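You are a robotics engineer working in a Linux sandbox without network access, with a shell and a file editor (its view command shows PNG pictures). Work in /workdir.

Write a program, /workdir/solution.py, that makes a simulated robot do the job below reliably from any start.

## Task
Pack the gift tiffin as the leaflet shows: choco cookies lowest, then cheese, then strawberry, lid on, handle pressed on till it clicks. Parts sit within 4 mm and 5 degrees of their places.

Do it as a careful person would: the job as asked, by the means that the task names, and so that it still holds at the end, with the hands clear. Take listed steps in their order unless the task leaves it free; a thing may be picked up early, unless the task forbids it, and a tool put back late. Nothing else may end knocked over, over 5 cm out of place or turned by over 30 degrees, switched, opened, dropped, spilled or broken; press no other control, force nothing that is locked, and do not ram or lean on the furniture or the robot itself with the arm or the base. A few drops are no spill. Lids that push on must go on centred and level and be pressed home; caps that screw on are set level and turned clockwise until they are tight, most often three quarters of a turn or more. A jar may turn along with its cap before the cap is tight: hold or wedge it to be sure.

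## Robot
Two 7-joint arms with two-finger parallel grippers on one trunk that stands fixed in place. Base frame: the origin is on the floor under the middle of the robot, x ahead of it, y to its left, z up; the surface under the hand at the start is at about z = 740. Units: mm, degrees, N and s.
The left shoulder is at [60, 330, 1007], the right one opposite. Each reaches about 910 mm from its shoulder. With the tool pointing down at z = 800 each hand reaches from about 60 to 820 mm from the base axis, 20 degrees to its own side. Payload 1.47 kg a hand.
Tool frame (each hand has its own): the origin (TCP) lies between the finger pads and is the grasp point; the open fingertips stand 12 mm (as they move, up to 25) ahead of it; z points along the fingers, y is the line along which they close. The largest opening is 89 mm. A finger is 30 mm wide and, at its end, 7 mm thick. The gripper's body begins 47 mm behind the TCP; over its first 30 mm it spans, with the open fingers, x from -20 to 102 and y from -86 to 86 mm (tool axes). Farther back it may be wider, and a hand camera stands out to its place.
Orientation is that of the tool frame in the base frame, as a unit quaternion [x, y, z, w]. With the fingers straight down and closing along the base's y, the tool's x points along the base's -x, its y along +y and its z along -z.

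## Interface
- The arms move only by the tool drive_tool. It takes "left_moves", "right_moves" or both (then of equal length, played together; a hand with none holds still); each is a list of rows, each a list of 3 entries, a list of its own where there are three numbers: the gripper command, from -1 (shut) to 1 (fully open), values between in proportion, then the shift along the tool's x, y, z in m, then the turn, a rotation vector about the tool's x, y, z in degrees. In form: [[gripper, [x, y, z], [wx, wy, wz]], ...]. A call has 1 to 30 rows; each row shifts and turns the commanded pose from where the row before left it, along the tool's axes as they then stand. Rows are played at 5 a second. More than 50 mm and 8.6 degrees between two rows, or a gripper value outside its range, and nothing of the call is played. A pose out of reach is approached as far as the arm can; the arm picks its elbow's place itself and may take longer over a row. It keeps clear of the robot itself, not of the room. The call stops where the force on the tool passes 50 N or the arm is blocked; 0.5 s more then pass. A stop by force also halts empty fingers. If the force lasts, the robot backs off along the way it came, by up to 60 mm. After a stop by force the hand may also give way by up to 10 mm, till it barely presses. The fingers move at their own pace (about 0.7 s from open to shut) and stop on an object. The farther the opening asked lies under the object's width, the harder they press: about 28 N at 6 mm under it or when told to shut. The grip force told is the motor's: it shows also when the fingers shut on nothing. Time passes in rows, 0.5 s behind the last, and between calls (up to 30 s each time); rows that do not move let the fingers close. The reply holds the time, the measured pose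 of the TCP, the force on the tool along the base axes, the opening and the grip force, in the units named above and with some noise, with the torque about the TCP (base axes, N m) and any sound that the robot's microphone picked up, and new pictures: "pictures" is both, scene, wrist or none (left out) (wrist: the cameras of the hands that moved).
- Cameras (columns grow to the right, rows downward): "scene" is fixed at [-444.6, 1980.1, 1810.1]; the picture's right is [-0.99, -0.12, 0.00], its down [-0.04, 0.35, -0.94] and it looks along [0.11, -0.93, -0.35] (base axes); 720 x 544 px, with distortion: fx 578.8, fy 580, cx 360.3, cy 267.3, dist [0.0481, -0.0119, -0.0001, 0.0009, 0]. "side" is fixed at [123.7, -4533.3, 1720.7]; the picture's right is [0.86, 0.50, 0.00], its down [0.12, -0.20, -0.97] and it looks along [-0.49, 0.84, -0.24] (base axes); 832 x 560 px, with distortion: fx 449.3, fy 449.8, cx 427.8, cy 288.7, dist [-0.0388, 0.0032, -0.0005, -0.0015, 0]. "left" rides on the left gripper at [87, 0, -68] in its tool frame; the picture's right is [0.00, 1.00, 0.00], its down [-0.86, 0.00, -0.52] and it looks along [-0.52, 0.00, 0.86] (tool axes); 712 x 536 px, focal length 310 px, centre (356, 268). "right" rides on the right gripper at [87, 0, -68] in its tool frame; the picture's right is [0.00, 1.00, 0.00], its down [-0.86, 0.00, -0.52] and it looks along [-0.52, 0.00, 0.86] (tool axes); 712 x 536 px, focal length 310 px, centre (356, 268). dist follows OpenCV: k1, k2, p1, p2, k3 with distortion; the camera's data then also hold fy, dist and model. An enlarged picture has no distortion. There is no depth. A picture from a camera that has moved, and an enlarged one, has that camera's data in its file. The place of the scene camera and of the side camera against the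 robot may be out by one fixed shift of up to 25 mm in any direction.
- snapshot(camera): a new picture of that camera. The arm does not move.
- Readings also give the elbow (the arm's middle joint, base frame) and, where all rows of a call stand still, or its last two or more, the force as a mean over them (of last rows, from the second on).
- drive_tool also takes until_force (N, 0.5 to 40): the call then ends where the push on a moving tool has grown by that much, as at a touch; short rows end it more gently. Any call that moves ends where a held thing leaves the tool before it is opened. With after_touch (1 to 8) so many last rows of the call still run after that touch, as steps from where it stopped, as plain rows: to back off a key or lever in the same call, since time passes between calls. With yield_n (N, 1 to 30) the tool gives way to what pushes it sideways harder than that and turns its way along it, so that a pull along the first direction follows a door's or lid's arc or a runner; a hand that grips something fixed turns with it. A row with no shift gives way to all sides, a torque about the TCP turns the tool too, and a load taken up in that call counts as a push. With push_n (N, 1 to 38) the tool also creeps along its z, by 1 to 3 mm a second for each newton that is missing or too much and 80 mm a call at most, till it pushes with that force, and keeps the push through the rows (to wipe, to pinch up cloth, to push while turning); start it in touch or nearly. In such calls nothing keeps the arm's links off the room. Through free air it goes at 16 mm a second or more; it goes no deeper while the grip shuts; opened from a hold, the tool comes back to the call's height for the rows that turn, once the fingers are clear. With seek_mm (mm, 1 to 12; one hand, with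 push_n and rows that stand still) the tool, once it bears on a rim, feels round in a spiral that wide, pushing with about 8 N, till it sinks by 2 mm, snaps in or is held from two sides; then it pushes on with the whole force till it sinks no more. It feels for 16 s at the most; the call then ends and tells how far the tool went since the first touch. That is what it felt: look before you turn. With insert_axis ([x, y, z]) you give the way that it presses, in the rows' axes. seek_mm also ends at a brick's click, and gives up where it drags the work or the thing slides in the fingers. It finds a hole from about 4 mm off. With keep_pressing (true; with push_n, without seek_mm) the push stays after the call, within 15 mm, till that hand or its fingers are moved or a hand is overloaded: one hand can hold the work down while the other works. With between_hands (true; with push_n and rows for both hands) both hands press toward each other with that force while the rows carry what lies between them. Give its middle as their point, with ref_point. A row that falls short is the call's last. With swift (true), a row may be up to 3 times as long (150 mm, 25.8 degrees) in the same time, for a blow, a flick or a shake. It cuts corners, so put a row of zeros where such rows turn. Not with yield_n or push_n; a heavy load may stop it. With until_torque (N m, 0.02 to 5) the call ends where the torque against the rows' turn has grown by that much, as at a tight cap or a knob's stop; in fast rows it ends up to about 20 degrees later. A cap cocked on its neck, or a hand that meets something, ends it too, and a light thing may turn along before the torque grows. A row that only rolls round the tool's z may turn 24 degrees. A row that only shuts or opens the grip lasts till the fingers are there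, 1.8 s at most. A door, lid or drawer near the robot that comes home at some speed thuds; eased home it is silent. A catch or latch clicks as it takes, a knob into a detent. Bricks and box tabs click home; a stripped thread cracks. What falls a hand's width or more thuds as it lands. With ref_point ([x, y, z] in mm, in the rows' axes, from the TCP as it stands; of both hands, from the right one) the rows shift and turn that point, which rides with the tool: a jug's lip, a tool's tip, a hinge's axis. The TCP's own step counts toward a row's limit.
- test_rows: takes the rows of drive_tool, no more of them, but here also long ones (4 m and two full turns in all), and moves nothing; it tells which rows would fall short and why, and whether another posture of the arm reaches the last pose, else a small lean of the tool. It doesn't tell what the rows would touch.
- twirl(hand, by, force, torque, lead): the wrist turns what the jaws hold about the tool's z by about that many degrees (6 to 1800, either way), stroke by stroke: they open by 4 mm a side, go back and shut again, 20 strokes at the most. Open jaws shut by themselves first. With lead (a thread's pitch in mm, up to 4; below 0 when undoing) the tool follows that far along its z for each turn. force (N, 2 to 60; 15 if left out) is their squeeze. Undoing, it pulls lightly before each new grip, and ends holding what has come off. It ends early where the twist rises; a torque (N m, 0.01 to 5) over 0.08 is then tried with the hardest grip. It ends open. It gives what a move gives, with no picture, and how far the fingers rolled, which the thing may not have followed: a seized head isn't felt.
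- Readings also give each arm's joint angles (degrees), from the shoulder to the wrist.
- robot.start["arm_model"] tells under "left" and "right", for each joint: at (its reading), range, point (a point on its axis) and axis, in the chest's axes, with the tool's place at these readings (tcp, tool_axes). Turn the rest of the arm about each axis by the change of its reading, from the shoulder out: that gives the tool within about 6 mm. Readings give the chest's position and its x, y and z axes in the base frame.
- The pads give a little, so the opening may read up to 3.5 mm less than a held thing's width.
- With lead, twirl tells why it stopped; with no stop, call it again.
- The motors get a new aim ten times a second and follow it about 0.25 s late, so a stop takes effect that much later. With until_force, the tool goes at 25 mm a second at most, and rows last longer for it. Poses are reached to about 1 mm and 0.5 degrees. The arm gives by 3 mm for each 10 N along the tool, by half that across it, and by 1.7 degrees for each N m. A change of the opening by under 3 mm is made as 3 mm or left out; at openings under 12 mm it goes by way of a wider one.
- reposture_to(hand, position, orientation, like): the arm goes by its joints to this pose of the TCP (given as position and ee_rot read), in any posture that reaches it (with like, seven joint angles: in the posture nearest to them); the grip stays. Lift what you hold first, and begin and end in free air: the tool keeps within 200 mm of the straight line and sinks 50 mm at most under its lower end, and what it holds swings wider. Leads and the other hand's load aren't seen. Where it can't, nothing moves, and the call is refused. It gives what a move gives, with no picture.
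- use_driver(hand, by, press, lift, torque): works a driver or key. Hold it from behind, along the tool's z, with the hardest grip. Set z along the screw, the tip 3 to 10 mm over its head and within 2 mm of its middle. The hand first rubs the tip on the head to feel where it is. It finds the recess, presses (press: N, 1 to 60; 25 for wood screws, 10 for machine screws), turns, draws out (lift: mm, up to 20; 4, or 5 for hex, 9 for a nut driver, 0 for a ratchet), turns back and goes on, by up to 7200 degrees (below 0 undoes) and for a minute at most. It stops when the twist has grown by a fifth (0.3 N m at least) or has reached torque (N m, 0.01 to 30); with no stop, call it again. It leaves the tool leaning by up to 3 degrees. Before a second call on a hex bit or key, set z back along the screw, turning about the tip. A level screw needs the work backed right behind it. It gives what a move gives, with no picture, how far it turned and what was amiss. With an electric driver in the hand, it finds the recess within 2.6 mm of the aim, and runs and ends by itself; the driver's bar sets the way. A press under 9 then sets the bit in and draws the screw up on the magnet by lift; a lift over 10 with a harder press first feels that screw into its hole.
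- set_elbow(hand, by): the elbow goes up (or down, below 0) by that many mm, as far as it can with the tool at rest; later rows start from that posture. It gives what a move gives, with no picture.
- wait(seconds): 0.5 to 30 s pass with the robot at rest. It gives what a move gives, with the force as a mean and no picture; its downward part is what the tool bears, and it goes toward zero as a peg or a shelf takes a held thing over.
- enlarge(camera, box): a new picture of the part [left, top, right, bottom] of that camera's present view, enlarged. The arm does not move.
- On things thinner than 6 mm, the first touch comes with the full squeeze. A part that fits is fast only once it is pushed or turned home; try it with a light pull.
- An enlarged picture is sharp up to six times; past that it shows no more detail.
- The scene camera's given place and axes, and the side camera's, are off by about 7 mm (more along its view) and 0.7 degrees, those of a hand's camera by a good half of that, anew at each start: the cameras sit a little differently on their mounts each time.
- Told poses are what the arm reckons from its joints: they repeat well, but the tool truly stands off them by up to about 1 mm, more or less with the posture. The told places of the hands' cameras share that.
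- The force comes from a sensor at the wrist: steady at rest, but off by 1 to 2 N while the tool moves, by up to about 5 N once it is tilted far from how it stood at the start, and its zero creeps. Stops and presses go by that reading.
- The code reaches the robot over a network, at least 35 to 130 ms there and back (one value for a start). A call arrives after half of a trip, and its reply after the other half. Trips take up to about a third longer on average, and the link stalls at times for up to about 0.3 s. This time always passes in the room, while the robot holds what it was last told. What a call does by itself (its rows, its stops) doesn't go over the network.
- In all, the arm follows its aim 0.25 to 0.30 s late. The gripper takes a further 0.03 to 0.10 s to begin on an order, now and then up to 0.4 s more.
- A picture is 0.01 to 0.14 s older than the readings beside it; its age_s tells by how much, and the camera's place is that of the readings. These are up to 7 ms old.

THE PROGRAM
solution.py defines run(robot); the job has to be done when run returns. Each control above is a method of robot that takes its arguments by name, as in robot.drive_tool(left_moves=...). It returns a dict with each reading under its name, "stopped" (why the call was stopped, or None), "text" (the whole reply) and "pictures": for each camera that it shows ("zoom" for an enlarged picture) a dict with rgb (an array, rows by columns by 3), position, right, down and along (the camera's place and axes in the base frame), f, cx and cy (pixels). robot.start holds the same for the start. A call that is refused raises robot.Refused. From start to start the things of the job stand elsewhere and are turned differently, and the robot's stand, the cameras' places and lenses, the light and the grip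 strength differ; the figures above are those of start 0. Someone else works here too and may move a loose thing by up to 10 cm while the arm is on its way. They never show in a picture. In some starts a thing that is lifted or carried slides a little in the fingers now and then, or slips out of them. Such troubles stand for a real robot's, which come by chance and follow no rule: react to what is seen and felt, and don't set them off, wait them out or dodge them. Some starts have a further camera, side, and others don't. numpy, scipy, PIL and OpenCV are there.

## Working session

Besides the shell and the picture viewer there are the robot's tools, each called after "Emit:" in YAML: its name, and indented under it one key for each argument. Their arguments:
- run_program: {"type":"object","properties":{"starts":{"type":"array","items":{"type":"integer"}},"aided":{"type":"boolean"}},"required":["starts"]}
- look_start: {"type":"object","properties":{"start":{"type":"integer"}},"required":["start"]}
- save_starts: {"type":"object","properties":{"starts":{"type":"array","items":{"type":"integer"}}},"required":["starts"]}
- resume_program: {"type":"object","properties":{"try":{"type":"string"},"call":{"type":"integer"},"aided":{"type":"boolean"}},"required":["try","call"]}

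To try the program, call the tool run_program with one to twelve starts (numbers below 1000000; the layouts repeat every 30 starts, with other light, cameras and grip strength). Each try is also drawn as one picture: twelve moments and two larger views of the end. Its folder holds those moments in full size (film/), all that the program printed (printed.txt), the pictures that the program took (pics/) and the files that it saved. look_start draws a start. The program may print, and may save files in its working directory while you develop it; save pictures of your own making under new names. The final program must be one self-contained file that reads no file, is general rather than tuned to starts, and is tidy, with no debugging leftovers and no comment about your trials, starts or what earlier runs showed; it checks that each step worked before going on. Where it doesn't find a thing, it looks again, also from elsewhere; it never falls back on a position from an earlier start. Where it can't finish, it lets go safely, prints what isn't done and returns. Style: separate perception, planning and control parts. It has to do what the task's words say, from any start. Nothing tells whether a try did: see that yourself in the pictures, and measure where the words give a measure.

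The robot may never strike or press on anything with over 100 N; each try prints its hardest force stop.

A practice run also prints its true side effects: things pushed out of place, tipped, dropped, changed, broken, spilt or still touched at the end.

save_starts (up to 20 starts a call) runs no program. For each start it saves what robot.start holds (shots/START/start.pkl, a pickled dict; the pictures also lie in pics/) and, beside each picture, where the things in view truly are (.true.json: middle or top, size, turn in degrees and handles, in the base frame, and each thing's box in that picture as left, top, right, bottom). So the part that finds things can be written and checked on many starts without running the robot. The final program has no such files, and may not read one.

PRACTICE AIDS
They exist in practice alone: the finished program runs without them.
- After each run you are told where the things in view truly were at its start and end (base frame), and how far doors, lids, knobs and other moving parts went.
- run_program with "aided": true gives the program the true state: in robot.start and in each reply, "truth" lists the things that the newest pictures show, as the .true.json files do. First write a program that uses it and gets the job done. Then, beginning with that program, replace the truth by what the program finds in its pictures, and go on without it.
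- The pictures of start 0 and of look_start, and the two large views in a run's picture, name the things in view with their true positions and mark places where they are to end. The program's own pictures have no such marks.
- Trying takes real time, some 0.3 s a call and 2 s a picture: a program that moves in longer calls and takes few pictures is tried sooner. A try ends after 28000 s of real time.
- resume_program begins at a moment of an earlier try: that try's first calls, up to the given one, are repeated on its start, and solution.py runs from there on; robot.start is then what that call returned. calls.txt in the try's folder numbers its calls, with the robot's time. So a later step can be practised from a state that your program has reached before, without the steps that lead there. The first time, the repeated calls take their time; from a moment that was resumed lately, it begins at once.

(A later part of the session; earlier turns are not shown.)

```bash
cd /workdir/dev; cat src/3_perception.py
```

```text
# ======================================================================================
# Perception
# ======================================================================================

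COLOUR_AXES = np.array([[1 / 3, 1 / 3, 1 / 3], [2, -2, 0], [0, 2, -2]], np.float32)
ON_LEVEL = (20, 20, 0, 0, 0, 20)    # leeway of a pose: shifts, then turns
ANYHOW = (10, 10, 10, 15, 15, 15)


class View:
    """A picture of a hand camera. mount is the camera's true pose in its tool."""

    def __init__(self, picture, hand, opening, mount, cast=0):
        self.hand, self.rgb = hand, picture['rgb']
        told = np.eye(4)
        told[:3] = np.array([picture[key] for key in ('right', 'down', 'along', 'position')]).T
        self.tool = told @ inverse(CAMERA_IN_TOOL)
        self.pose = self.tool @ mount
        self.focal, self.middle = picture['f'], np.array([picture['cx'], picture['cy']]) - 0.5
        smooth = cv2.GaussianBlur(self.rgb.astype(np.float32), (0, 0), 0.7)
        self.colours = np.log(smooth + 12) @ COLOUR_AXES.T - np.float32(cast)
        self.open = np.pad(np.ones(np.subtract(self.rgb.shape[:2], 6), np.uint8), 3)
        self.hide_boxes(self.tool, [*finger_boxes(opening), PALM_BOX])

    @property
    def eye(self):
        return self.pose[:3, 3]

    def project(self, points):
        local = (points - self.eye) @ self.pose[:3, :3]
        return self.middle + self.focal * local[..., :2] / np.maximum(local[..., 2:], 5)

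    def hide(self, points):
        """Marks what lies behind a convex body as out of sight."""
        hull = cv2.convexHull(self.project(points).round().astype(np.int32))
        cv2.fillConvexPoly(self.open, hull, 0)
        cv2.polylines(self.open, [hull], True, 0, 6)

    def hide_boxes(self, pose, boxes):
        for box in boxes:
            self.hide(transform(pose, np.array(list(itertools.product(*box.T)))))

    def read(self, points):
        """The colours at a 2-d array of points, and whether these are in sight."""
        pixels = self.project(points).astype(np.float32)
        return (cv2.remap(self.colours, pixels, None, cv2.INTER_LINEAR, None, cv2.BORDER_REPLICATE),
                cv2.remap(self.open, pixels, None, cv2.INTER_NEAREST) > 0)

    def share_in_sight(self, points):
        return self.read(points[None])[1].mean()

    def worth(self, points):
        """How well points on the table are seen: best from close by and from straight above."""
        way = self.eye - points
        return (300 * way[..., 2] / (way ** 2).sum(axis=-1)) ** 2


# ---- Calibration ----------------------------------------------------------------------

def meeting_depths(baselines, first, second):
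    """How far along two unit rays they pass closest to each other."""
    cos = (first * second).sum(axis=1)
    a, b = (baselines * first).sum(axis=1), (baselines * second).sum(axis=1)
    return np.array([a - cos * b, cos * a - b]) / (1 - cos ** 2 + 1e-9)


def match_features(views):
    """Spots seen in two views: the two views' numbers and the two rays in camera axes."""
    sift, spots, matches = cv2.SIFT_create(1500, contrastThreshold=0.015), [], []
    for view in views:
        keys, looks = sift.detectAndCompute(cv2.cvtColor(view.rgb, cv2.COLOR_RGB2GRAY), view.open)
        pixels = cv2.KeyPoint_convert(keys) - 0.25 - view.middle
        spots.append((unit(np.c_[pixels, np.full(len(keys), view.focal)]), unit(np.sqrt(looks))))
    for i, j in itertools.combinations(range(len(views)), 2):
        likeness = spots[i][1] @ spots[j][1].T
        partner = likeness.argmax(axis=1)
        runner_up, best = np.sort(likeness, axis=1)[:, -2:].T
        first, second = spots[i][0], spots[j][0][partner]
        a, b = first @ views[i].pose[:3, :3].T, second @ views[j].pose[:3, :3].T
        baseline = views[j].eye - views[i].eye
        depths = meeting_depths(baseline, a, b)
        good = ((likeness.argmax(axis=0)[partner] == np.arange(len(partner)))
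                & (1 - best < 0.7 * (1 - runner_up))
                & (np.abs((unit(np.cross(baseline, a)) * b).sum(axis=1)) < 0.04)
                & (depths.min(axis=0) > 150) & (depths.max(axis=0) < 2000))
        matches += [(i, j, p, q) for p, q in zip(first[good], second[good])]
    if len(matches) < 100:
        raise Trouble('the hand cameras show too little to be calibrated')
    return [np.array(column) for column in zip(*matches)]


def adjust_mounts(mounts, views, matches, play):
    """The mounts, within about play of these, that make the views agree; and their shared spots."""
    i, j, first, second = matches
    leeway = np.repeat([(play, 0.4)] * len(mounts) + [(0.5, 0.05)] * len(views), 3, axis=1)

    def corrected(unknowns):
        fixes = [make_pose(row[:3], row[3:]) for row in unknowns.reshape(-1, 6) * leeway]
        return {hand: fix @ mounts[hand] for hand, fix in zip(mounts, fixes)}, fixes[len(mounts):]

    def rays(unknowns):
        cameras, fixes = corrected(unknowns)
        poses = np.array([view.tool @ cameras[view.hand] @ fix for view, fix in zip(views, fixes)])
        a = np.einsum('nij,nj->ni', poses[i, :3, :3], first)
        b = np.einsum('nij,nj->ni', poses[j, :3, :3], second)
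        baselines = poses[j, :3, 3] - poses[i, :3, 3]
        normal_a, normal_b = np.cross(baselines, a), np.cross(baselines, b)
        miss = (normal_a * b).sum(axis=1) / np.sqrt((normal_a ** 2 + normal_b ** 2).sum(axis=1))
        spots = poses[i, :3, 3] + a * meeting_depths(baselines, a, b)[0][:, None]
        return miss * views[0].focal, spots

    def residuals(unknowns, tolerance):
        miss = rays(unknowns)[0] / tolerance
        return np.r_[np.sign(miss) * np.sqrt(np.log1p(miss ** 2)) * tolerance / 0.4, unknowns]

    unknowns = np.zeros(leeway.size)
    for tolerance in (2.4, 0.6):
        unknowns = least_squares(residuals, unknowns, args=(tolerance,), max_nfev=15).x
    miss, spots = rays(unknowns)
    return corrected(unknowns)[0], spots[np.abs(miss) < 0.8]


def trim_mount(mount, views):
    """Shifts a camera's mount so that the open finger pads show where they are."""
    views = [copy(view) for view in views]
    for view in views:
        view.pose, view.open = mount, np.ones_like(view.open)
    fits = [fit_shape(PAD_EDGES, views, shift(*guess), (3, 3, 3, 0, 0, 0), reach=3)
            for guess in itertools.product((-4, 0, 4), repeat=3)]
    best = max(fits, key=lambda fit: fit.main - 0.02 * np.linalg.norm(fit.pose[:3, 3]))
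    return inverse(best.pose) @ mount


def calibrate(views):
    """The mount of each hand's camera, and the spots that several views show."""
    matches, told = match_features(views), {view.hand: CAMERA_IN_TOOL for view in views}
    mounts = {hand: trim_mount(mount, [view for view in views if view.hand == hand])
              for hand, mount in adjust_mounts(told, views, matches, 4)[0].items()}
    return adjust_mounts(mounts, views, matches, 0.15)


def colour_cast(views):
    """How a camera's colours are off, going by the table's."""
    grid = np.mgrid[250:650:10, -300:600:10, TABLE:TABLE + 1].T[0]
    hues = np.vstack([colours[in_sight] for colours, in_sight in (view.read(grid) for view in views)])
    return np.r_[0, np.clip(np.median(hues, axis=0)[1:] - TABLE_HUE, -0.25, 0.25)]


# ---- Fitting outlines -----------------------------------------------------------------

@dataclass
class Fit:
    """A measured pose, with the shares of the main outline and of the details that showed."""
    pose: np.ndarray
    main: float
    details: float
    in_sight: float
    hue_error: float

    @property
    def score(self):
        return self.main + self.details

    @property
    def good(self):
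        return (min(self.main, self.details) > 0.42 and self.score > 1.05 and self.in_sight > 0.3
                and self.hue_error < 0.3)


def trace_edges(view, outline, reach):
    """Seeks the nearest strong edge within reach across each point of a placed outline."""
    sight = view.eye - outline[:, PLACE]
    across = unit(np.cross(outline[:, TANGENT], sight))
    points = outline[:, PLACE] + outline[:, BAR] * across
    grain = max(0.3, np.linalg.norm(sight, axis=1).mean() / view.focal)
    reach = max(reach, 1.5 * grain)
    steps = np.arange(-np.ceil(2 * reach / grain) - 2, np.ceil(2 * reach / grain) + 3) * grain / 2
    colours, in_sight = view.read(points[:, None] + steps[:, None] * across[:, None])
    slope = 8 * ndimage.gaussian_filter1d(colours, 1.5, axis=1, order=1)
    wanted = outline[:, COLOUR]
    strength = np.where(wanted.any(axis=1)[:, None], np.einsum('nsc,nc->ns', slope, wanted),
                        np.linalg.norm(slope, axis=2))
    left, peak, right = strength[:, :-2], strength[:, 1:-1], strength[:, 2:]
    is_peak = (peak >= left) & (peak > right) & (peak > 0) & in_sight[:, 1:-1]
    merit = is_peak * np.sqrt(np.abs(peak)) * np.exp(-(steps[1:-1] / reach) ** 2)
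    best = np.arange(len(points)), merit.argmax(axis=1)
    bend = np.maximum(2 * peak - left - right, 1e-6)
    offsets = steps[1:-1][best[1]] + np.clip(((right - left) / bend)[best], -1, 1) * grain / 4
    facing = (np.cross(across, outline[:, TANGENT]) * outline[:, OUTWARD]).sum(axis=1) > -0.65
    seen = in_sight[:, len(steps) // 2] & facing
    trust = seen * is_peak[best] * np.tanh(np.maximum(peak[best] - 0.02, 0) / 0.13)
    return points, across, offsets, trust, seen, np.full(len(points), grain)


def fit_shape(shape, views, guess, leeway=ON_LEVEL, axes=None, reach=6.0):
    """Pulls a shape from a guessed pose onto the edges in the views. leeway counts in axes."""
    axes = make_pose(guess[:3, 3]) if axes is None else axes
    held, leeway = inverse(axes) @ guess, np.maximum(leeway, 1e-3)
    change, pose = np.zeros(6), guess
    bare = ~np.concatenate([shape.hidden_from(transform(inverse(guess), view.eye)) for view in views])
    for width in (reach, reach, reach / 2, 2, 1.2, 1.2):
        outline = placed(pose, shape.outline)
        traced = zip(*(trace_edges(view, outline, width) for view in views))
        points, across, offsets, trust, seen, grain = map(np.concatenate, traced)
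        trust, seen = trust * bare, seen & bare
        levers, normals = transform(inverse(axes), points), across @ axes[:3, :3]
        effect = np.c_[normals, np.radians(np.cross(levers, normals))]
        step = np.zeros(6)
        for tolerance in (width, width / 2, width / 3):
            miss = (offsets - effect @ step) / np.maximum(tolerance, grain / 2)
            weighted = effect.T * trust / (1 + miss ** 2) ** 2 / (0.5 + grain ** 2)
            step = np.linalg.solve(weighted @ effect + np.diag(leeway ** -2.0),
                                   weighted @ offsets - change / leeway ** 2)
        change += step
        pose = axes @ make_pose(change[:3], change[3:]) @ held
    support = trust * np.exp(-((offsets - effect @ step) / (0.8 + 0.6 * grain)) ** 2)
    is_main = np.tile(np.arange(len(outline)) < len(shape.main), len(views))
    main, details = (support[part].sum() / max(seen[part].sum(), 8) for part in (is_main, ~is_main))
    inside = (0.72 * points[is_main] + 0.28 * points[is_main].mean(axis=0)).reshape(len(views), 1, -1, 3)
    hues = np.vstack([colours[in_sight][:, 1:] for colours, in_sight in map(View.read, views, inside)])
    hue_error = np.linalg.norm(np.median(hues, axis=0) - shape.hue) if len(hues) else np.inf
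    return Fit(pose, main, details if seen[~is_main].sum() >= 8 else main, seen[is_main].mean(),
               hue_error)


def best_fit(shape, views, guesses, leeway=ON_LEVEL, axes=None, hops=0):
    """The best fit from several guesses and then from so many random hops around the best."""
    best = max((fit_shape(shape, views, guess, leeway, axes) for guess in guesses),
               key=lambda fit: fit.score)
    for number, hop in enumerate(np.random.default_rng(0).normal(size=(hops, 6))):
        hop *= np.multiply(leeway, 0.7 if number % 2 else 0.25)
        about = make_pose(best.pose[:3, 3]) if axes is None else axes
        guess = about @ make_pose(hop[:3], hop[3:]) @ inverse(about) @ best.pose
        best = max(best, fit_shape(shape, views, guess, leeway, axes), key=lambda fit: fit.score)
    return best


# ---- Searching ------------------------------------------------------------------------

def edge_map(views, low, high, z, cell):
    """Colour slopes along x and along y on a level plane, as the views see it together."""
    grid = np.stack(np.meshgrid(*(np.arange(a, b, cell) for a, b in zip(low, high)), [z],
                                indexing='ij'), axis=-1)[:, :, 0]
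    total, weights = 0, 0.02
    for view in views:
        colours, in_sight = view.read(grid)
        slopes = np.array(np.gradient(colours, axis=(0, 1)))
        size = np.sqrt((slopes ** 2).sum(axis=(0, 3)))
        weight = in_sight * view.worth(grid)
        total, weights = total + slopes * (weight / (size + 0.04))[..., None], weights + weight
    return (total / weights[..., None]).astype(np.float32)


def spot_shape(shape, views, low, high, stances, count):
    """The likeliest poses of a shape within a rectangle of the table, in any of the stances."""
    cell = 1.5 if shape.hue == TIN.hue else 2.5
    half = int((np.linalg.norm(shape.main[:, :2], axis=1).max() + 10) / cell)
    scores, kinds, poses = [], [], []
    for stance in stances:
        slopes = edge_map(views, np.subtract(low, half * cell), np.add(high, half * cell),
                          TABLE + transform(stance, shape.middle)[2], cell)
        for yaw in shape.main_yaws:
            outline = placed(spin(yaw * Z) @ stance, shape.main)
            across = np.cross(outline[:, TANGENT], Z)[:, :2]
            rows, columns = np.rint((outline[:, :2] + outline[:, BAR] * across) / cell).T.astype(int)
            pattern = np.zeros((2, 2 * half + 1, 2 * half + 1, 3), np.float32)
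            pattern[:, half + rows, half + columns] = across.T[..., None] * outline[:, COLOUR]
            scores.append(sum(cv2.matchTemplate(*two, cv2.TM_CCORR) for two in zip(slopes, pattern)))
            kinds.append(make_pose((*low, TABLE), yaw * Z) @ stance)
    score, kind = np.max(scores, axis=0), np.argmax(scores, axis=0)
    for _ in range(count):
        row, column = map(int, np.unravel_index(score.argmax(), score.shape))
        poses.append(shift(cell * row, cell * column) @ kinds[kind[row, column]])
        cv2.circle(score, (column, row), int(45 / cell), -1e3, -1)
    return poses


def best_views(views, points, count=3):
    merits = [view.share_in_sight(points) ** 3 * view.worth(points.mean(axis=0)) for view in views]
    return [views[k] for k in np.argsort(merits)[::-1][:count] if merits[k] >= 0.15 * max(merits)]


def fit_level(shape, views, guess):
    rough = fit_shape(shape, views, guess)
    if rough.main < 0.25 or rough.hue_error > 0.4:
        return rough
    return best_fit(shape, views, [guess @ make_pose(slide * X, yaw * Z) for yaw in shape.detail_yaws
                                   for slide in ((-9, 0, 9) if shape is HANDLE else (0,))])


def fit_lying(shape, views, guess):
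    guesses = [guess @ spin(side * X) @ make_pose(slide * X, (a, 0, b)) for side, slide, a, b
               in itertools.product((0, 180), (-9, 0, 9), (-8, 8), (-8, 8))]
    return best_fit(shape, views, guesses, ANYHOW, hops=20)


def fit_leaning(shape, views, guess):
    """First the rim, leaning any way, then the turn of the details about its axis."""
    middle = make_pose(shape.middle)
    rim = Shape(colourless(placed(inverse(middle), shape.main)), shape.hue)
    guesses = [guess @ middle @ make_pose((x, y, 0), rotation(yaw * Z) @ (20 * X)) for x, y, yaw
               in itertools.product((-7, 0, 7), (-7, 0, 7), range(0, 360, 60))]
    pose = best_fit(rim, views, guesses, ANYHOW, hops=30).pose @ inverse(middle)
    return best_fit(shape, views, [pose @ spin(yaw * Z) for yaw in shape.detail_yaws], ANYHOW, hops=20)


def find_shape(shape, views, low, high, count, dropped=False):
    """Good fits of a shape within a rectangle, the best first. A dropped one may lean on others."""
    searches = {fit_level: [STANDING if shape is HANDLE else np.eye(4)]}
    if shape is HANDLE:
        searches[fit_lying] = [shift(z=level) @ LYING for level in (0, 8, 16)]
    elif dropped and shape in (TIN, LID):
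        searches[fit_leaning] = [shift(z=level) for level in (5, 15, 30, 45)]
    fits = [(fitter(shape, best_views(views, transform(guess, shape.points)), guess), fitter)
            for fitter, stances in searches.items()
            for guess in spot_shape(shape, views, low, high, stances, count)]
    fits.sort(key=lambda pair: 0.1 * (pair[1] is fit_leaning) - pair[0].score)
    return [fit for fit, _ in fits if fit.good]


def find_leaflet(spots):
    """Points all over the leaflet, from the spots that lie on a board which leans back."""
    lean, width, height = 0.58, 430, 265
    spots = spots[(spots[:, 2] > TABLE + 30) & (spots[:, 2] < TABLE + height) & (spots[:, 0] > 400)]
    best = np.zeros((0, 2)), 0
    for yaw in np.arange(-45, 45, 0.5):
        local = (spots - TABLE * Z) @ rotation(yaw * Z)
        foot = local[:, 0] - lean * local[:, 2]
        counts, limits = np.histogram(foot, np.arange(300, 1200, 4))
        on_board = np.abs(foot - limits[counts.argmax()] - 2) < 4
        if on_board.sum() > len(best[0]):
            best = np.c_[foot, local[:, 1]][on_board], yaw
    if len(best[0]) < 30:
        return np.zeros((0, 3))
    foot, (right, left) = best[0][:, 0].mean(), np.percentile(best[0][:, 1], (1, 99))
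    y, z = np.mgrid[min(right, left - width + 20):max(left, right + width - 20):10, 0:height + 6:10]
    board = np.c_[foot + lean * z.ravel(), y.ravel(), z.ravel()]
    return transform(make_pose(TABLE * Z, best[1] * Z), board)


def measure_held(shape, views, expected):
    """The fit of a part in the fingers of the first view's hand, with its pose in that tool."""
    leeway = np.array({TIN: (0.3, 0, 5, 0.1, 8, 3), LID: (5, 0, 4, 0.1, 8, 0),
                       HANDLE: (6, 0.1, 5, 6, 8, 0.3)}.get(shape, (5, 0, 4, 0, 0, 0)))
    if shape in COOKIES.values():
        shape = replace(shape, main=colourless(shape.main))
    elif len(views) > 1:
        shape = Shape(colourless(shape.outline), shape.hue, core=shape.core)
    tool = views[0].tool
    pads = tool @ shift(y=expected[1, 3], z=14)
    unmoved = fit_shape(shape, views, tool @ expected, leeway / 4, pads, 2)
    slid = best_fit(shape, views, [tool @ expected], leeway, pads, hops=30)
    fit = slid if slid.main > 0.55 and slid.score > unmoved.score + 0.1 else unmoved
    fit.pose = inverse(tool) @ fit.pose
    return fit


def came_along(shape, view, held, left_at):
    """Whether a part shows in the fingers rather than where they were to leave it."""
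    along, behind = (fit_shape(shape, [view], pose, (1, 1, 1, 0, 0, 0), reach=2)
                     for pose in (view.tool @ held, left_at))
    return along.score > max(behind.score, 1.0)


def measure_rods(shape, view, pose):
    """The frame's own pose, from that of the tin or lid on top, which has some play on it."""
    bars = shape.details[shape.details[:, BAR][:, 0] > 0]
    return fit_shape(Shape(bars, shape.hue, core=shape.core), [view], pose,
                     (1, 1, 0, 0, 0, 1), reach=2)


def anchor(view, carrier):
    """Shifts a far view so that it shows the carrier's rods where they stand."""
    fit = max((measure_rods(carrier.shape, view, shift(*side * view.pose[:2, 0]) @ carrier.pose)
               for side in (-3, -1.5, 0, 1.5, 3)), key=lambda fit: fit.score)
    if fit.main > 0.4:
        view.pose = make_pose(carrier.place - fit.pose[:3, 3]) @ view.pose


# ---- What stands where ----------------------------------------------------------------

WORK_AREA = (150, -520), (860, 880)
STRAY = 130


@dataclass(eq=False)
class Thing:
    name: str
    shape: Shape
    pose: np.ndarray = None
    sure: bool = True
    pressed: bool = False
    misses: int = 0

    @property
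    def place(self):
        return self.pose[:3, 3]

    @property
    def points(self):
        return transform(self.pose, self.shape.points)

    def apart_from(self, other):
        return np.linalg.norm((self.place - other.place)[:2])


class Scene:
    """The things on the table. The carrier is known by whatever is uppermost on it."""

    def __init__(self):
        self.carrier = Thing('carrier', FRAME, sure=False)
        self.tins = [Thing('tin', TIN) for _ in COOKIES]
        self.cookies = [Thing(f'{name} cookies', shape) for name, shape in COOKIES.items()]
        self.lid, self.handle = Thing('lid', LID), Thing('handle', HANDLE)
        self.rest = Thing('handle rest', REST)
        self.on_table = [self.carrier, *self.tins, *self.cookies, self.lid, self.handle, self.rest]
        self.leaflet = np.zeros((0, 3))
        self.table = None    # two corners of the part of its top that things were seen to stand on
        self.tins_packed = 0

    def packing_order(self):
        return [*itertools.chain(*zip(self.tins, self.cookies)), self.lid, self.handle]

    def seat_of(self, part):
        """The pose in which a part ends on the carrier as it stands."""
        top_tin = tin_level(self.tins_packed - 1)
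        height = {TIN: top_tin + TIN_PITCH, LID: top_tin + TIN_HEIGHT - LID_PLUG,
                  HANDLE: ROD_TOP - SOCKET_DEPTH + HANDLE_LEG}.get(part.shape, top_tin + TIN_FLOOR)
        return make_pose((*self.carrier.place[:2], TABLE + height), heading(self.carrier.pose[:, 0]) * Z)

    def carrier_with(self, part):
        """The carrier as it will look with a part in its seat."""
        if part.shape is TIN:
            return replace(self.carrier, shape=STACKS[self.tins_packed])
        return replace(self.carrier, shape=LIDDED_STACK if part.shape is LID else self.carrier.shape)

    def note_packed(self, part):
        self.on_table.remove(part)
        self.carrier.shape = self.carrier_with(part).shape
        self.tins_packed += part.shape is TIN

    def known(self):
        return [thing for thing in self.on_table if thing.pose is not None]

    def obstacles(self, but=None):
        return np.vstack([self.leaflet, transform(self.carrier.pose, RODS),
                          *(thing.points for thing in self.known() if thing is not but)])

    def locate(self, thing, views, anywhere=False):
        """Seeks a thing around its last place, or anywhere; tells whether it was found."""
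        low, high = WORK_AREA if anywhere else (thing.place[:2] - STRAY, thing.place[:2] + STRAY)
        alike = [transform(other.pose, other.shape.middle) for other in self.known()
                 if other.pose is not thing.pose and other.shape.hue == thing.shape.hue]
        dropped = anywhere and thing.pose is not None
        for fit in find_shape(thing.shape, views, low, high, 2 + len(alike), dropped):
            middle = transform(fit.pose, thing.shape.middle)
            if all(np.hypot(*(middle - other)[:2]) > 70 or middle[2] > other[2] + 10 for other in alike):
                thing.pose = fit.pose
                return True
        return False

    def locate_in_seat(self, part, view):
        """Seeks a part at its seat, after measuring the carrier, which may have shifted with it."""
        loaded = self.carrier_with(part)
        if self.follow(loaded, [view]):
            frame = measure_rods(loaded.shape, view, loaded.pose)
            if frame.main > 0.5:
                self.carrier.pose = frame.pose
        fit = best_fit(part.shape, [view], [self.seat_of(part)], (5, 5, 1, 1, 1, 5), hops=8)
        if fit.good:
            part.pose = fit.pose
        return fit.good

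    def follow(self, thing, views):
        """Measures a thing anew, also if it has been moved; tells whether it was seen."""
        leeway = (10, 10, 1, 1, 1, 10) if thing.shape is HANDLE else ON_LEVEL
        fit = fit_shape(thing.shape, views, thing.pose, leeway)
        if fit.good and fit.score > 1.3 and fit.details > 0.55:
            thing.pose = fit.pose
            return True
        return self.locate(thing, views)

    def refresh(self, views, but=None):
        """Notices things in plain sight that no longer stand where they did."""
        for thing in self.known():
            plain = [view for view in views
                     if view.share_in_sight(thing.points) > 0.9 and view.worth(thing.place) > 0.2]
            if plain and thing is not but:
                fit = fit_shape(thing.shape, plain, thing.pose)
                if (not fit.good or distance(fit.pose, thing.pose) > 5) and self.locate(thing, plain):
                    thing.sure = thing not in (self.carrier, self.handle)
```

```bash
cd /workdir/dev; cat src/4_planning.py src/5_control.py
```

```text
# ======================================================================================
# Planning
# ======================================================================================

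HANDS = ('left', 'right')
SHOULDERS = {'left': np.array([60.0, 330, 1007]), 'right': np.array([60.0, -330, 1007])}
ARM_BASES = np.vstack([arc(70, (*shoulder[:2], 1070), step=10)[:, PLACE]
                       for shoulder in SHOULDERS.values()])
WRIST_BEHIND, WRIST_ASIDE, WRIST_RANGE, ROLL_RANGE = 247, 76, (115, 638), 155
FINGERS_DOWN = spin(180 * X)
LIFT = 70


def other_hand(hand):
    return HANDS[1 - HANDS.index(hand)]


def hand_pose(place, yaw, lean=(0, 0, 0)):
    """Fingers down with the camera standing out toward yaw, then leant by a turn."""
    return make_pose(place, lean) @ spin(yaw * Z) @ FINGERS_DOWN


def yaw_and_lean(pose):
    lean = turn_between(-Z, pose[:3, 2])
    return heading(rotation(-lean) @ pose[:3, 0]), lean


def wrist_roll(hand, pose):
    return wrap(yaw_and_lean(pose)[0] - heading(pose[:3, 3] - SHOULDERS[hand]))


def stretch(hand, pose):
    """The distance from the shoulder to the wrist."""
    x, y, z = transform(inverse(pose), SHOULDERS[hand])
    return np.hypot(np.hypot(x, y) - WRIST_ASIDE, z + WRIST_BEHIND)


def in_reach(hand, pose):
    return (pose[2, 2] < -0.75 and abs(wrist_roll(hand, pose)) < ROLL_RANGE
            and WRIST_RANGE[0] < stretch(hand, pose)
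            and stretch(hand, shift(z=LIFT) @ pose) < WRIST_RANGE[1])


def drawn_in(hand, pose):
    """A pose in free air, moved toward the shoulder as far as it takes to reach it."""
    inward = unit((SHOULDERS[hand] - pose[:3, 3]) * (1, 1, 0))
    for _ in range(100):
        if stretch(hand, pose) > WRIST_RANGE[1] - 8:
            pose = make_pose(4 * inward) @ pose
    return pose


def at_height(pose, z):
    return shift(z=z - pose[2, 3]) @ pose


def clearance(pose, opening, obstacles):
    """The room between the obstacles and the hand on its way along its fingers to a pose."""
    local = transform(inverse(pose), obstacles)
    local = local[np.abs(local[:, :2]).max(axis=1) < 170, None]
    low, high = np.vstack([finger_boxes(opening), BODY_BOXES]).transpose(1, 0, 2)
    return np.maximum(low - 1000 * Z - local, local - high).max(axis=2).min(initial=50)


SURVEY = [
    {'left': hand_pose((430, 450, 1100), -90), 'right': hand_pose((430, -60, 1100), 100)},
    {'left': hand_pose((540, 450, 1100), 0, -28 * Y), 'right': hand_pose((540, -50, 1100), 0, -28 * Y)},
    {'left': hand_pose((430, 400, 1100), 90), 'right': hand_pose((430, -170, 1100), -90)},
    {'left': hand_pose((480, 380, 1070), 0, -30 * X), 'right': hand_pose((480, -230, 1070), 0, 30 * X)},
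    {'left': hand_pose((400, 330, 1080), 0), 'right': hand_pose((400, -150, 1080), 0)}]
PARKED = {'left': hand_pose((380, 560, 1100), 35), 'right': hand_pose((400, -540, 1080), -90, 45 * X)}
LOOKOUTS = [(430, 250), (430, -200), (430, 620), (620, 330), (620, -150), (300, 50)]
HANDOVER = make_pose((440, -90, 1010), -22 * Z)
GRIP_END = 29


def lookout(hand, place):
    """A pose from which the camera looks straight down on the table around a place."""
    yaw = heading(np.subtract(place[:2], SHOULDERS[hand][:2]))
    camera = make_pose((max(place[0], 380), place[1], 1150), (yaw - 90) * Z) @ FINGERS_DOWN
    return drawn_in(hand, camera @ inverse(CAMERA_IN_TOOL))


def viewpoint(hand, yaw, carrier, load):
    """A pose from which the camera looks down on the carrier, past the load and beside the rods."""
    middle = hand_pose((*carrier.place[:2], 1030 + 0.2 * carrier.shape.middle[2]), yaw)
    side = 1 if len(load) and load[:, 1].mean() > 0 else -1
    return drawn_in(hand, middle @ shift(x=-42, y=50 * side))


def watch_post(carrier):
    """A pose of the right hand from which it sees the carrier from the side."""
    x, y = carrier.place[:2]
    return hand_pose(((x + 400) / 2, np.clip(y - 360, -540, 0), 1080), -90, 45 * X)


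def broadside(pose, scene):
    """The left hand's pose over the carrier, turned till the watch post sees the handle's side."""
    about = make_pose(scene.carrier.place)
    sight = unit((about - watch_post(scene.carrier))[:2, 3])
    for turn in sorted(range(-90, 91, 5), key=abs):
        turned = about @ spin(turn * Z) @ inverse(about) @ pose
        if (abs(turned[:2, 0] @ sight) < 0.82 and in_reach('left', at_height(turned, 930))
                and clearance(turned, FULL_OPENING, scene.leaflet) > 10):
            return turned
    return pose


@dataclass
class Grip:
    """Openings: for coming down on a part, as asked to hold it, as read then, to let it go."""
    ready: float
    hold: float
    width: tuple
    release: float


def grip_for(shape):
    grips = {TIN: Grip(26, 0, (2, 9), 16), LID: Grip(44, 0, (16, 25), 34),
             HANDLE: Grip(30, 0, (9, 22), 30)}
    return grips.get(shape, Grip(70, COOKIE_WIDTH - 3.5, (50.8, 57), COOKIE_WIDTH + 1.3))


def handle_grasp(handle, along, roll, depth):
    """A grasp of the handle's grip. At roll 0 the fingers point the way of the legs."""
    return handle @ make_pose(along * X, roll * X) @ shift(z=fingertip(18) - depth) @ FINGERS_DOWN


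def grip_grasps(handle, places):
    """Grasps from above, at places along the handle's grip."""
    depth = 11 if tilt_of(handle) < 45 else 5.5
    return [handle_grasp(pose, along, np.degrees(np.arctan2(-pose[2, 1], pose[2, 2])), depth)
            for pose, along in itertools.product((handle, handle @ spin(180 * Z)), places)]


def socket_grasps(handle):
    """Grasps of the sockets of a handle that lies on its side."""
    return [pose @ make_pose((ROD_OFFSET, 0, 11 - HANDLE_LEG), np.copysign(90, -pose[2, 1]) * X)
            @ hand_pose((fingertip(12) - 2) * Z, yaw)
            for pose, yaw in itertools.product((handle, handle @ spin(180 * Z)), (90, 270))]


def wall_grasps(tin, turns):
    """Grasps of a tin's wall, at turns from the middle between its ears."""
    wall = shift(y=TIN_WALL, z=TIN_HEIGHT - 27 + fingertip(5))
    return [tin @ spin((side + turn) * Z) @ wall @ spin(flip * Z) @ FINGERS_DOWN
            for side, flip, turn in itertools.product((0, 180), (0, 180), turns)]


def grasps(thing, for_handover=False):
    """The poses in which a hand could take a thing up, in groups from best to makeshift."""
    if thing.shape is TIN:
        return [wall_grasps(thing.pose, [0]), wall_grasps(thing.pose, range(-50, 51, 20))]
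    if for_handover:
        return [grip_grasps(thing.pose, (-GRIP_END, GRIP_END))]
    if thing.shape is HANDLE:
        return [grip_grasps(thing.pose, [0]), grip_grasps(thing.pose, range(-36, 37, 9)),
                socket_grasps(thing.pose)]
    height = 17.5 + fingertip(20) if thing.shape is LID else 7 + fingertip(COOKIE_WIDTH)
    return [[thing.pose @ hand_pose(height * Z, yaw) for yaw in range(0, 360, 10)]]


def choose(hand, poses, opening, obstacles, least=2.0):
    """Of the poses within reach, the one with the most room and the least wrist roll."""
    obstacles, rated = np.vstack([obstacles, ARM_BASES]), []
    for pose in poses:
        room = clearance(pose, opening, obstacles) if in_reach(hand, pose) else -np.inf
        if room >= least:
            rated.append((min(room, 25) - 4 * (wrist_roll(hand, pose) / 100) ** 2, pose))
    return max(rated, key=lambda pair: pair[0])[1] if rated else None


def choose_grasp(hand, thing, scene, for_handover=False):
    for poses in grasps(thing, for_handover):
        grasp = choose(hand, poses, grip_for(thing.shape).ready, scene.obstacles(but=thing))
        if grasp is not None:
            return grasp
    return None


def seatings(part, held, scene):
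    """The poses of the hand that bring a part, held so, to its seat."""
    if part.shape in COOKIES.values():    # the fingers have to stay upright to fit into the tin
        x, _, z = transform(held, COOKIE_HEIGHT / 2 * Z)
        held = shift(np.clip(x, -4, 4), 0, z + COOKIE_HEIGHT / 2) @ FINGERS_DOWN
    yaws = range(0, 360, 180 if part.shape in (TIN, HANDLE) else 3)
    return [scene.seat_of(part) @ spin(yaw * Z) @ inverse(held) for yaw in yaws]


def choose_seating(hand, part, held, scene):
    if part.shape is HANDLE and hand == 'right':    # that hand has to watch from the side
        return None
    poses = [pose for pose in seatings(part, held, scene) if in_reach(hand, at_height(pose, 930))]
    return choose(hand, poses, grip_for(part.shape).release, scene.obstacles(but=scene.carrier), 6)


def choose_touch(part, scene):
    """The pose in which the left hand's shut fingers just meet the top of a part."""
    top = {LID: LID_HEIGHT, HANDLE: GRIP_RADIUS}.get(part.shape, COOKIE_TOP)
    turns = range(0, 360, 180 if part.shape is HANDLE else 5)
    poses = [hand_pose(part.place + (top + fingertip(0)) * Z, heading(part.pose[:, 0]) + turn)
             for turn in turns]
    pose = choose('left', poses, 0, scene.obstacles(but=part))
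    if pose is None:
        raise Trouble(f'the top of the {part.name} was out of reach')
    return pose


def is_seated(part, scene, slack=3.8):
    error = inverse(scene.seat_of(part)) @ part.pose
    yaw = wrap(2 * heading(error[:, 0])) / 2 if part.shape in (TIN, HANDLE) else 0
    return np.linalg.norm(error[:3, 3]) < slack and np.hypot(tilt_of(error), yaw) < 1.2 * slack


def nearest_turned(poses, reference):
    return max(poses, key=lambda pose: np.trace(pose[:3, :3].T @ reference[:3, :3]))


def choose_laydown(hand, part, held, scene, taker):
    """The pose in which to set a part down on a free spot where the taker can grasp it."""
    obstacles = scene.obstacles()
    spots = np.mgrid[280:681:20, -400:701:20].reshape(2, -1).T
    spans = np.array([np.linalg.norm(spots - SHOULDERS[name][:2], axis=1) for name in (hand, taker)])
    spots = spots[(spans.max(axis=0) < 630) & (spans.min(axis=0) > 270)]
    room = np.array([np.linalg.norm(obstacles[:, :2] - spot, axis=1).min() for spot in spots])
    room = np.c_[room, spots - scene.table[0], scene.table[1] - spots].min(axis=1)
    merit = np.minimum(room, 130) - 0.02 * np.linalg.norm(spots - (450, 0), axis=1)
    stances = [STANDING, LYING, LYING @ spin(180 * Z)] if part.shape is HANDLE else [np.eye(4)]
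    resting = min(stances, key=lambda stance: (stance @ inverse(held))[2, 2])
    footprint = transform(resting, part.shape.points)[:, :2]
    middle = (footprint.min(axis=0) + footprint.max(axis=0)) / 2
    for k in np.argsort(-merit)[:40]:
        if room[k] < np.linalg.norm(footprint - middle, axis=1).max() + 8:
            continue
        lying = [make_pose((*spots[k], TABLE), yaw * Z) @ shift(*-middle) @ resting
                 for yaw in range(0, 360, 20)]
        best = choose(hand, [pose @ inverse(held) for pose in lying], grip_for(part.shape).ready,
                      obstacles, 8)
        if best is not None:
            after = Thing(part.name, part.shape, best @ held)
            if choose_grasp(taker, after, scene, tilt_of(resting) > 45) is not None:
                return best
    raise Trouble(f'there is no free spot for the {part.name}')


def suits_handover(held):
    """Whether the handle is held at an end of its grip, so that a second hand has room."""
    return abs(held[0, 0]) > 0.9 and abs(inverse(held)[0, 3]) > GRIP_END - 12


def plan_handover(held):
    """Poses of the right hand, which holds the handle from its side, and of the taking left."""
    if held[2, 1] < 0:
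        held = held @ spin(180 * Z)
    giver = inverse(held) @ shift(z=20)
    roll = np.degrees(np.arctan2(giver[1, 2], -giver[2, 2]))
    taker_roll = min(0.0, roll - 88)
    handle = HANDOVER @ spin(-(0.62 * roll + 0.38 * taker_roll) * X)
    along = giver[0, 3] - 39 * np.sign(giver[0, 3])
    return handle @ inverse(held), handle_grasp(handle, along, taker_roll, 11)


def travel_height(pose, load):
    """The height of the TCP at which the hand and its load pass over all that is on the table."""
    if not len(load):
        return TABLE + ROD_TOP + 84
    return TABLE + ROD_TOP + 22 - (np.vstack([load, 25 * Z]) @ pose[2, :3]).min()


def track(hand, start, goal, roll, step):
    """Poses from start to goal along which the wrist rolls on from roll without passing its end."""
    (_, lean), (_, goal_lean) = yaw_and_lean(start), yaw_and_lean(goal)
    roll += wrap(wrist_roll(hand, start) - roll)
    goal_roll = wrist_roll(hand, goal)
    if abs(wrap(goal_roll - roll)) < 15:
        goal_roll = roll + wrap(goal_roll - roll)
    first, last = np.r_[start[:3, 3], lean, roll], np.r_[goal[:3, 3], goal_lean, goal_roll]
    for count in itertools.count(max(1, int(np.ceil(distance(start, goal) / step)))):
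        poses = [hand_pose(row[:3], heading(row[:3] - SHOULDERS[hand]) + row[6], row[3:6])
                 for row in np.linspace(first, last, count + 1)]
        if all(np.linalg.norm(turn_of(inverse(a) @ b)) < 8.4 for a, b in itertools.pairwise(poses)):
            return poses[1:], goal_roll


def has_room(pose, load, obstacles):
    points = transform(pose, load)
    tall = obstacles[obstacles[:, 2] > points[:, 2].min() - 12]
    return (points[:, 2].min() > TABLE + 40 and clearance(pose, 55, tall) > 20
            and cdist(points[::3, :2], tall[:, :2]).min(initial=100) > 22)


def low_leg(hand, start, goal, load, scene):
    """The pose nearest to a goal to which a load gets without rising, so that it can't fall far."""
    obstacles = np.vstack([scene.obstacles(), ARM_BASES])
    for place in np.linspace(goal[:3, 3], start[:3, 3], int(distance(start, goal) / 15) + 2):
        stop = at_height(make_pose(place, turn_of(goal)), start[2, 3])
        poses = track(hand, start, stop, wrist_roll(hand, start), 20)[0]
        if all(has_room(pose, load, obstacles) for pose in reversed(poses)):
            return stop
    return start


def plan_route(hand, start, goal, load, scene):
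    """Waypoints to a goal: up, over everything on the table, and down. A load goes up late."""
    if len(load) and start[2, 3] < travel_height(start, load) - 30:
        start = low_leg(hand, start, goal, load, scene)
        if distance(at_height(start, goal[2, 3]), goal) < 1:
            return [start, goal]
    height = max(travel_height(pose, load) for pose in (start, goal))
    between = track(hand, start, goal, wrist_roll(hand, start), 30)[0][1:-1]
    if any(clearance(at_height(pose, height - 45), FULL_OPENING, scene.leaflet) < 30 for pose in between):
        height += scene.leaflet[:, 2].max() - TABLE - ROD_TOP
    aloft = [drawn_in(hand, at_height(pose, max(height, pose[2, 3]))) for pose in (start, goal)]
    return [start, *aloft, goal]


# ======================================================================================
# Control
# ======================================================================================

class Rig:
    """The two arms with their grippers and cameras."""

    def __init__(self, robot):
        self.robot, self.reading = robot, robot.start
        self.aim = {hand: self.pose(hand) for hand in HANDS}
        self.asked = dict.fromkeys(HANDS, FULL_OPENING)
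        self.mounts = dict.fromkeys(HANDS, CAMERA_IN_TOOL)
        self.casts = dict.fromkeys(HANDS, 0)
        self.clicks = 0

    def pose(self, hand):
        turn = Rotation.from_quat(self.reading[f'{hand}_ee_rot']).as_rotvec(degrees=True)
        return make_pose(self.reading[f'{hand}_position'], turn)

    def opening(self, hand):
        return self.reading[f'{hand}_grip_width']

    def force(self, hand):
        return np.array(self.reading[f'{hand}_wrist_force'])

    def call(self, control, **arguments):
        try:
            return getattr(self.robot, control)(**arguments)
        except self.robot.Refused as refusal:
            raise Trouble(f'the robot refused a call: {refusal}') from refusal

    def act(self, control, **arguments):
        self.reading = self.call(control, **arguments)
        for line in self.reading['text'].splitlines():
            if line.startswith('heard'):
                self.clicks += line.count('snap') + line.count('click')

    def play(self, tracks, **options):
        """Drives the hands through poses, one for each row. Tells whether a touch ended it."""
        length = max(map(len, tracks.values()))
        for begin in range(0, length, 30):
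            rows = {}
            for hand, poses in tracks.items():
                poses = (poses + poses[-1:] * length)[begin:min(begin + 30, length)]
                steps = [inverse(a) @ b for a, b in itertools.pairwise([self.aim[hand], *poses])]
                order = float(2 * self.asked[hand] / FULL_OPENING - 1)
                rows[f'{hand}_moves'] = [[order, (step[:3, 3] / 1000).round(6).tolist(),
                                          turn_of(step).round(4).tolist()] for step in steps]
                self.aim[hand] = poses[-1]
            self.act('drive_tool', **rows, **options)
            stopped = self.reading['stopped']
            errors = {hand: inverse(self.aim[hand]) @ self.pose(hand) for hand in tracks}
            short = any(np.linalg.norm(error[:3, 3]) > 12 + abs(self.force(hand)[2])
                        or np.linalg.norm(turn_of(error)) > 5 for hand, error in errors.items())
            for hand, error in errors.items():
                share = 1.0 if stopped or short else 0.0 if options else 0.3
                self.aim[hand] = self.aim[hand] @ make_pose(share * error[:3, 3], share * turn_of(error))
            if stopped and 'as much as was asked' in stopped:
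                return True
            if stopped or short:
                raise Trouble(stopped or 'an arm fell short of its goal')
        return False

    def glide(self, routes, step=40.0, **options):
        """Moves hands through their lists of waypoints and lets them come to rest."""
        tracks = {}
        for hand, waypoints in routes.items():
            roll = self.reading[f'{hand}_joint angles'][6] * (1 if hand == 'left' else -1)
            tracks[hand] = []
            for start, goal in itertools.pairwise([self.aim[hand], *waypoints]):
                if not np.allclose(start, goal, atol=1e-3):
                    poses, roll = track(hand, start, goal, roll, step)
                    tracks[hand] += poses
            tracks[hand] += waypoints[-1:] * 2
        return self.play(tracks, **options)

    def feel(self, hand, *waypoints, force=5.0, step=5.0):
        """Moves a hand slowly and stops at a touch; tells whether there was one."""
        return self.glide({hand: waypoints}, step, until_force=force)

    def grip(self, hand, opening):
        before, self.asked[hand] = self.opening(hand), opening
        for _ in range(3):
            self.play({hand: [self.aim[hand]] * 4})
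            if abs(self.opening(hand) - before) > 1:
                break

    def press(self, hand, force):
        """Pushes down from a touch, bit by bit, up to a force or a click, and eases off again."""
        clicks, touch = self.clicks, self.pose(hand)
        for _ in range(24):
            sideways, missing = self.force(hand)[:2], force - self.force(hand)[2]
            if missing < 1.5 or self.clicks > clicks or distance(self.pose(hand), touch) > 9:
                break
            goal = shift(*0.4 * sideways, -np.clip(0.35 * missing, 0.6, 2)) @ self.aim[hand]
            self.play({hand: [goal] * 3}, until_force=20)
        self.glide({hand: [self.pose(hand)]}, 3)

    def raise_elbow(self, hand):
        """Brings the elbow back up where it has swung out to a side."""
        arm = transform(self.pose(hand), -WRIST_BEHIND * Z) - SHOULDERS[hand]
        elbow = self.reading[f'{hand}_elbow'] - SHOULDERS[hand]
        if abs(elbow @ unit(np.cross(arm, Z))) > 150:
            self.act('set_elbow', hand=hand, by=60)

    def picture(self, hand):
        return self.call('snapshot', camera=hand)['pictures'][hand]

    def view(self, picture, hand):
        return View(picture, hand, self.opening(hand), self.mounts[hand], self.casts[hand])

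    def look(self, hand, at=None):
        """A view from a hand's camera: the whole picture, or enlarged around some points."""
        if at is None:
            picture = self.picture(hand)
        else:
            whole = self.robot.start['pictures'][hand]
            size = np.array(whole['rgb'].shape[1::-1])
            local = transform(inverse(self.pose(hand) @ self.mounts[hand]), at)
            pixels = size / 2 + whole['f'] * local[:, :2] / local[:, 2:]
            half = size / 2 * np.clip(1.25 * (np.ptp(pixels, axis=0) / size).max(), 0.17, 0.9)
            middle = np.clip((pixels.min(axis=0) + pixels.max(axis=0)) / 2, half, size - half)
            box = np.r_[middle - half, middle + half].astype(int).tolist()
            picture = self.call('enlarge', camera=hand, box=box)['pictures']['zoom']
        return self.view(picture, hand)
```

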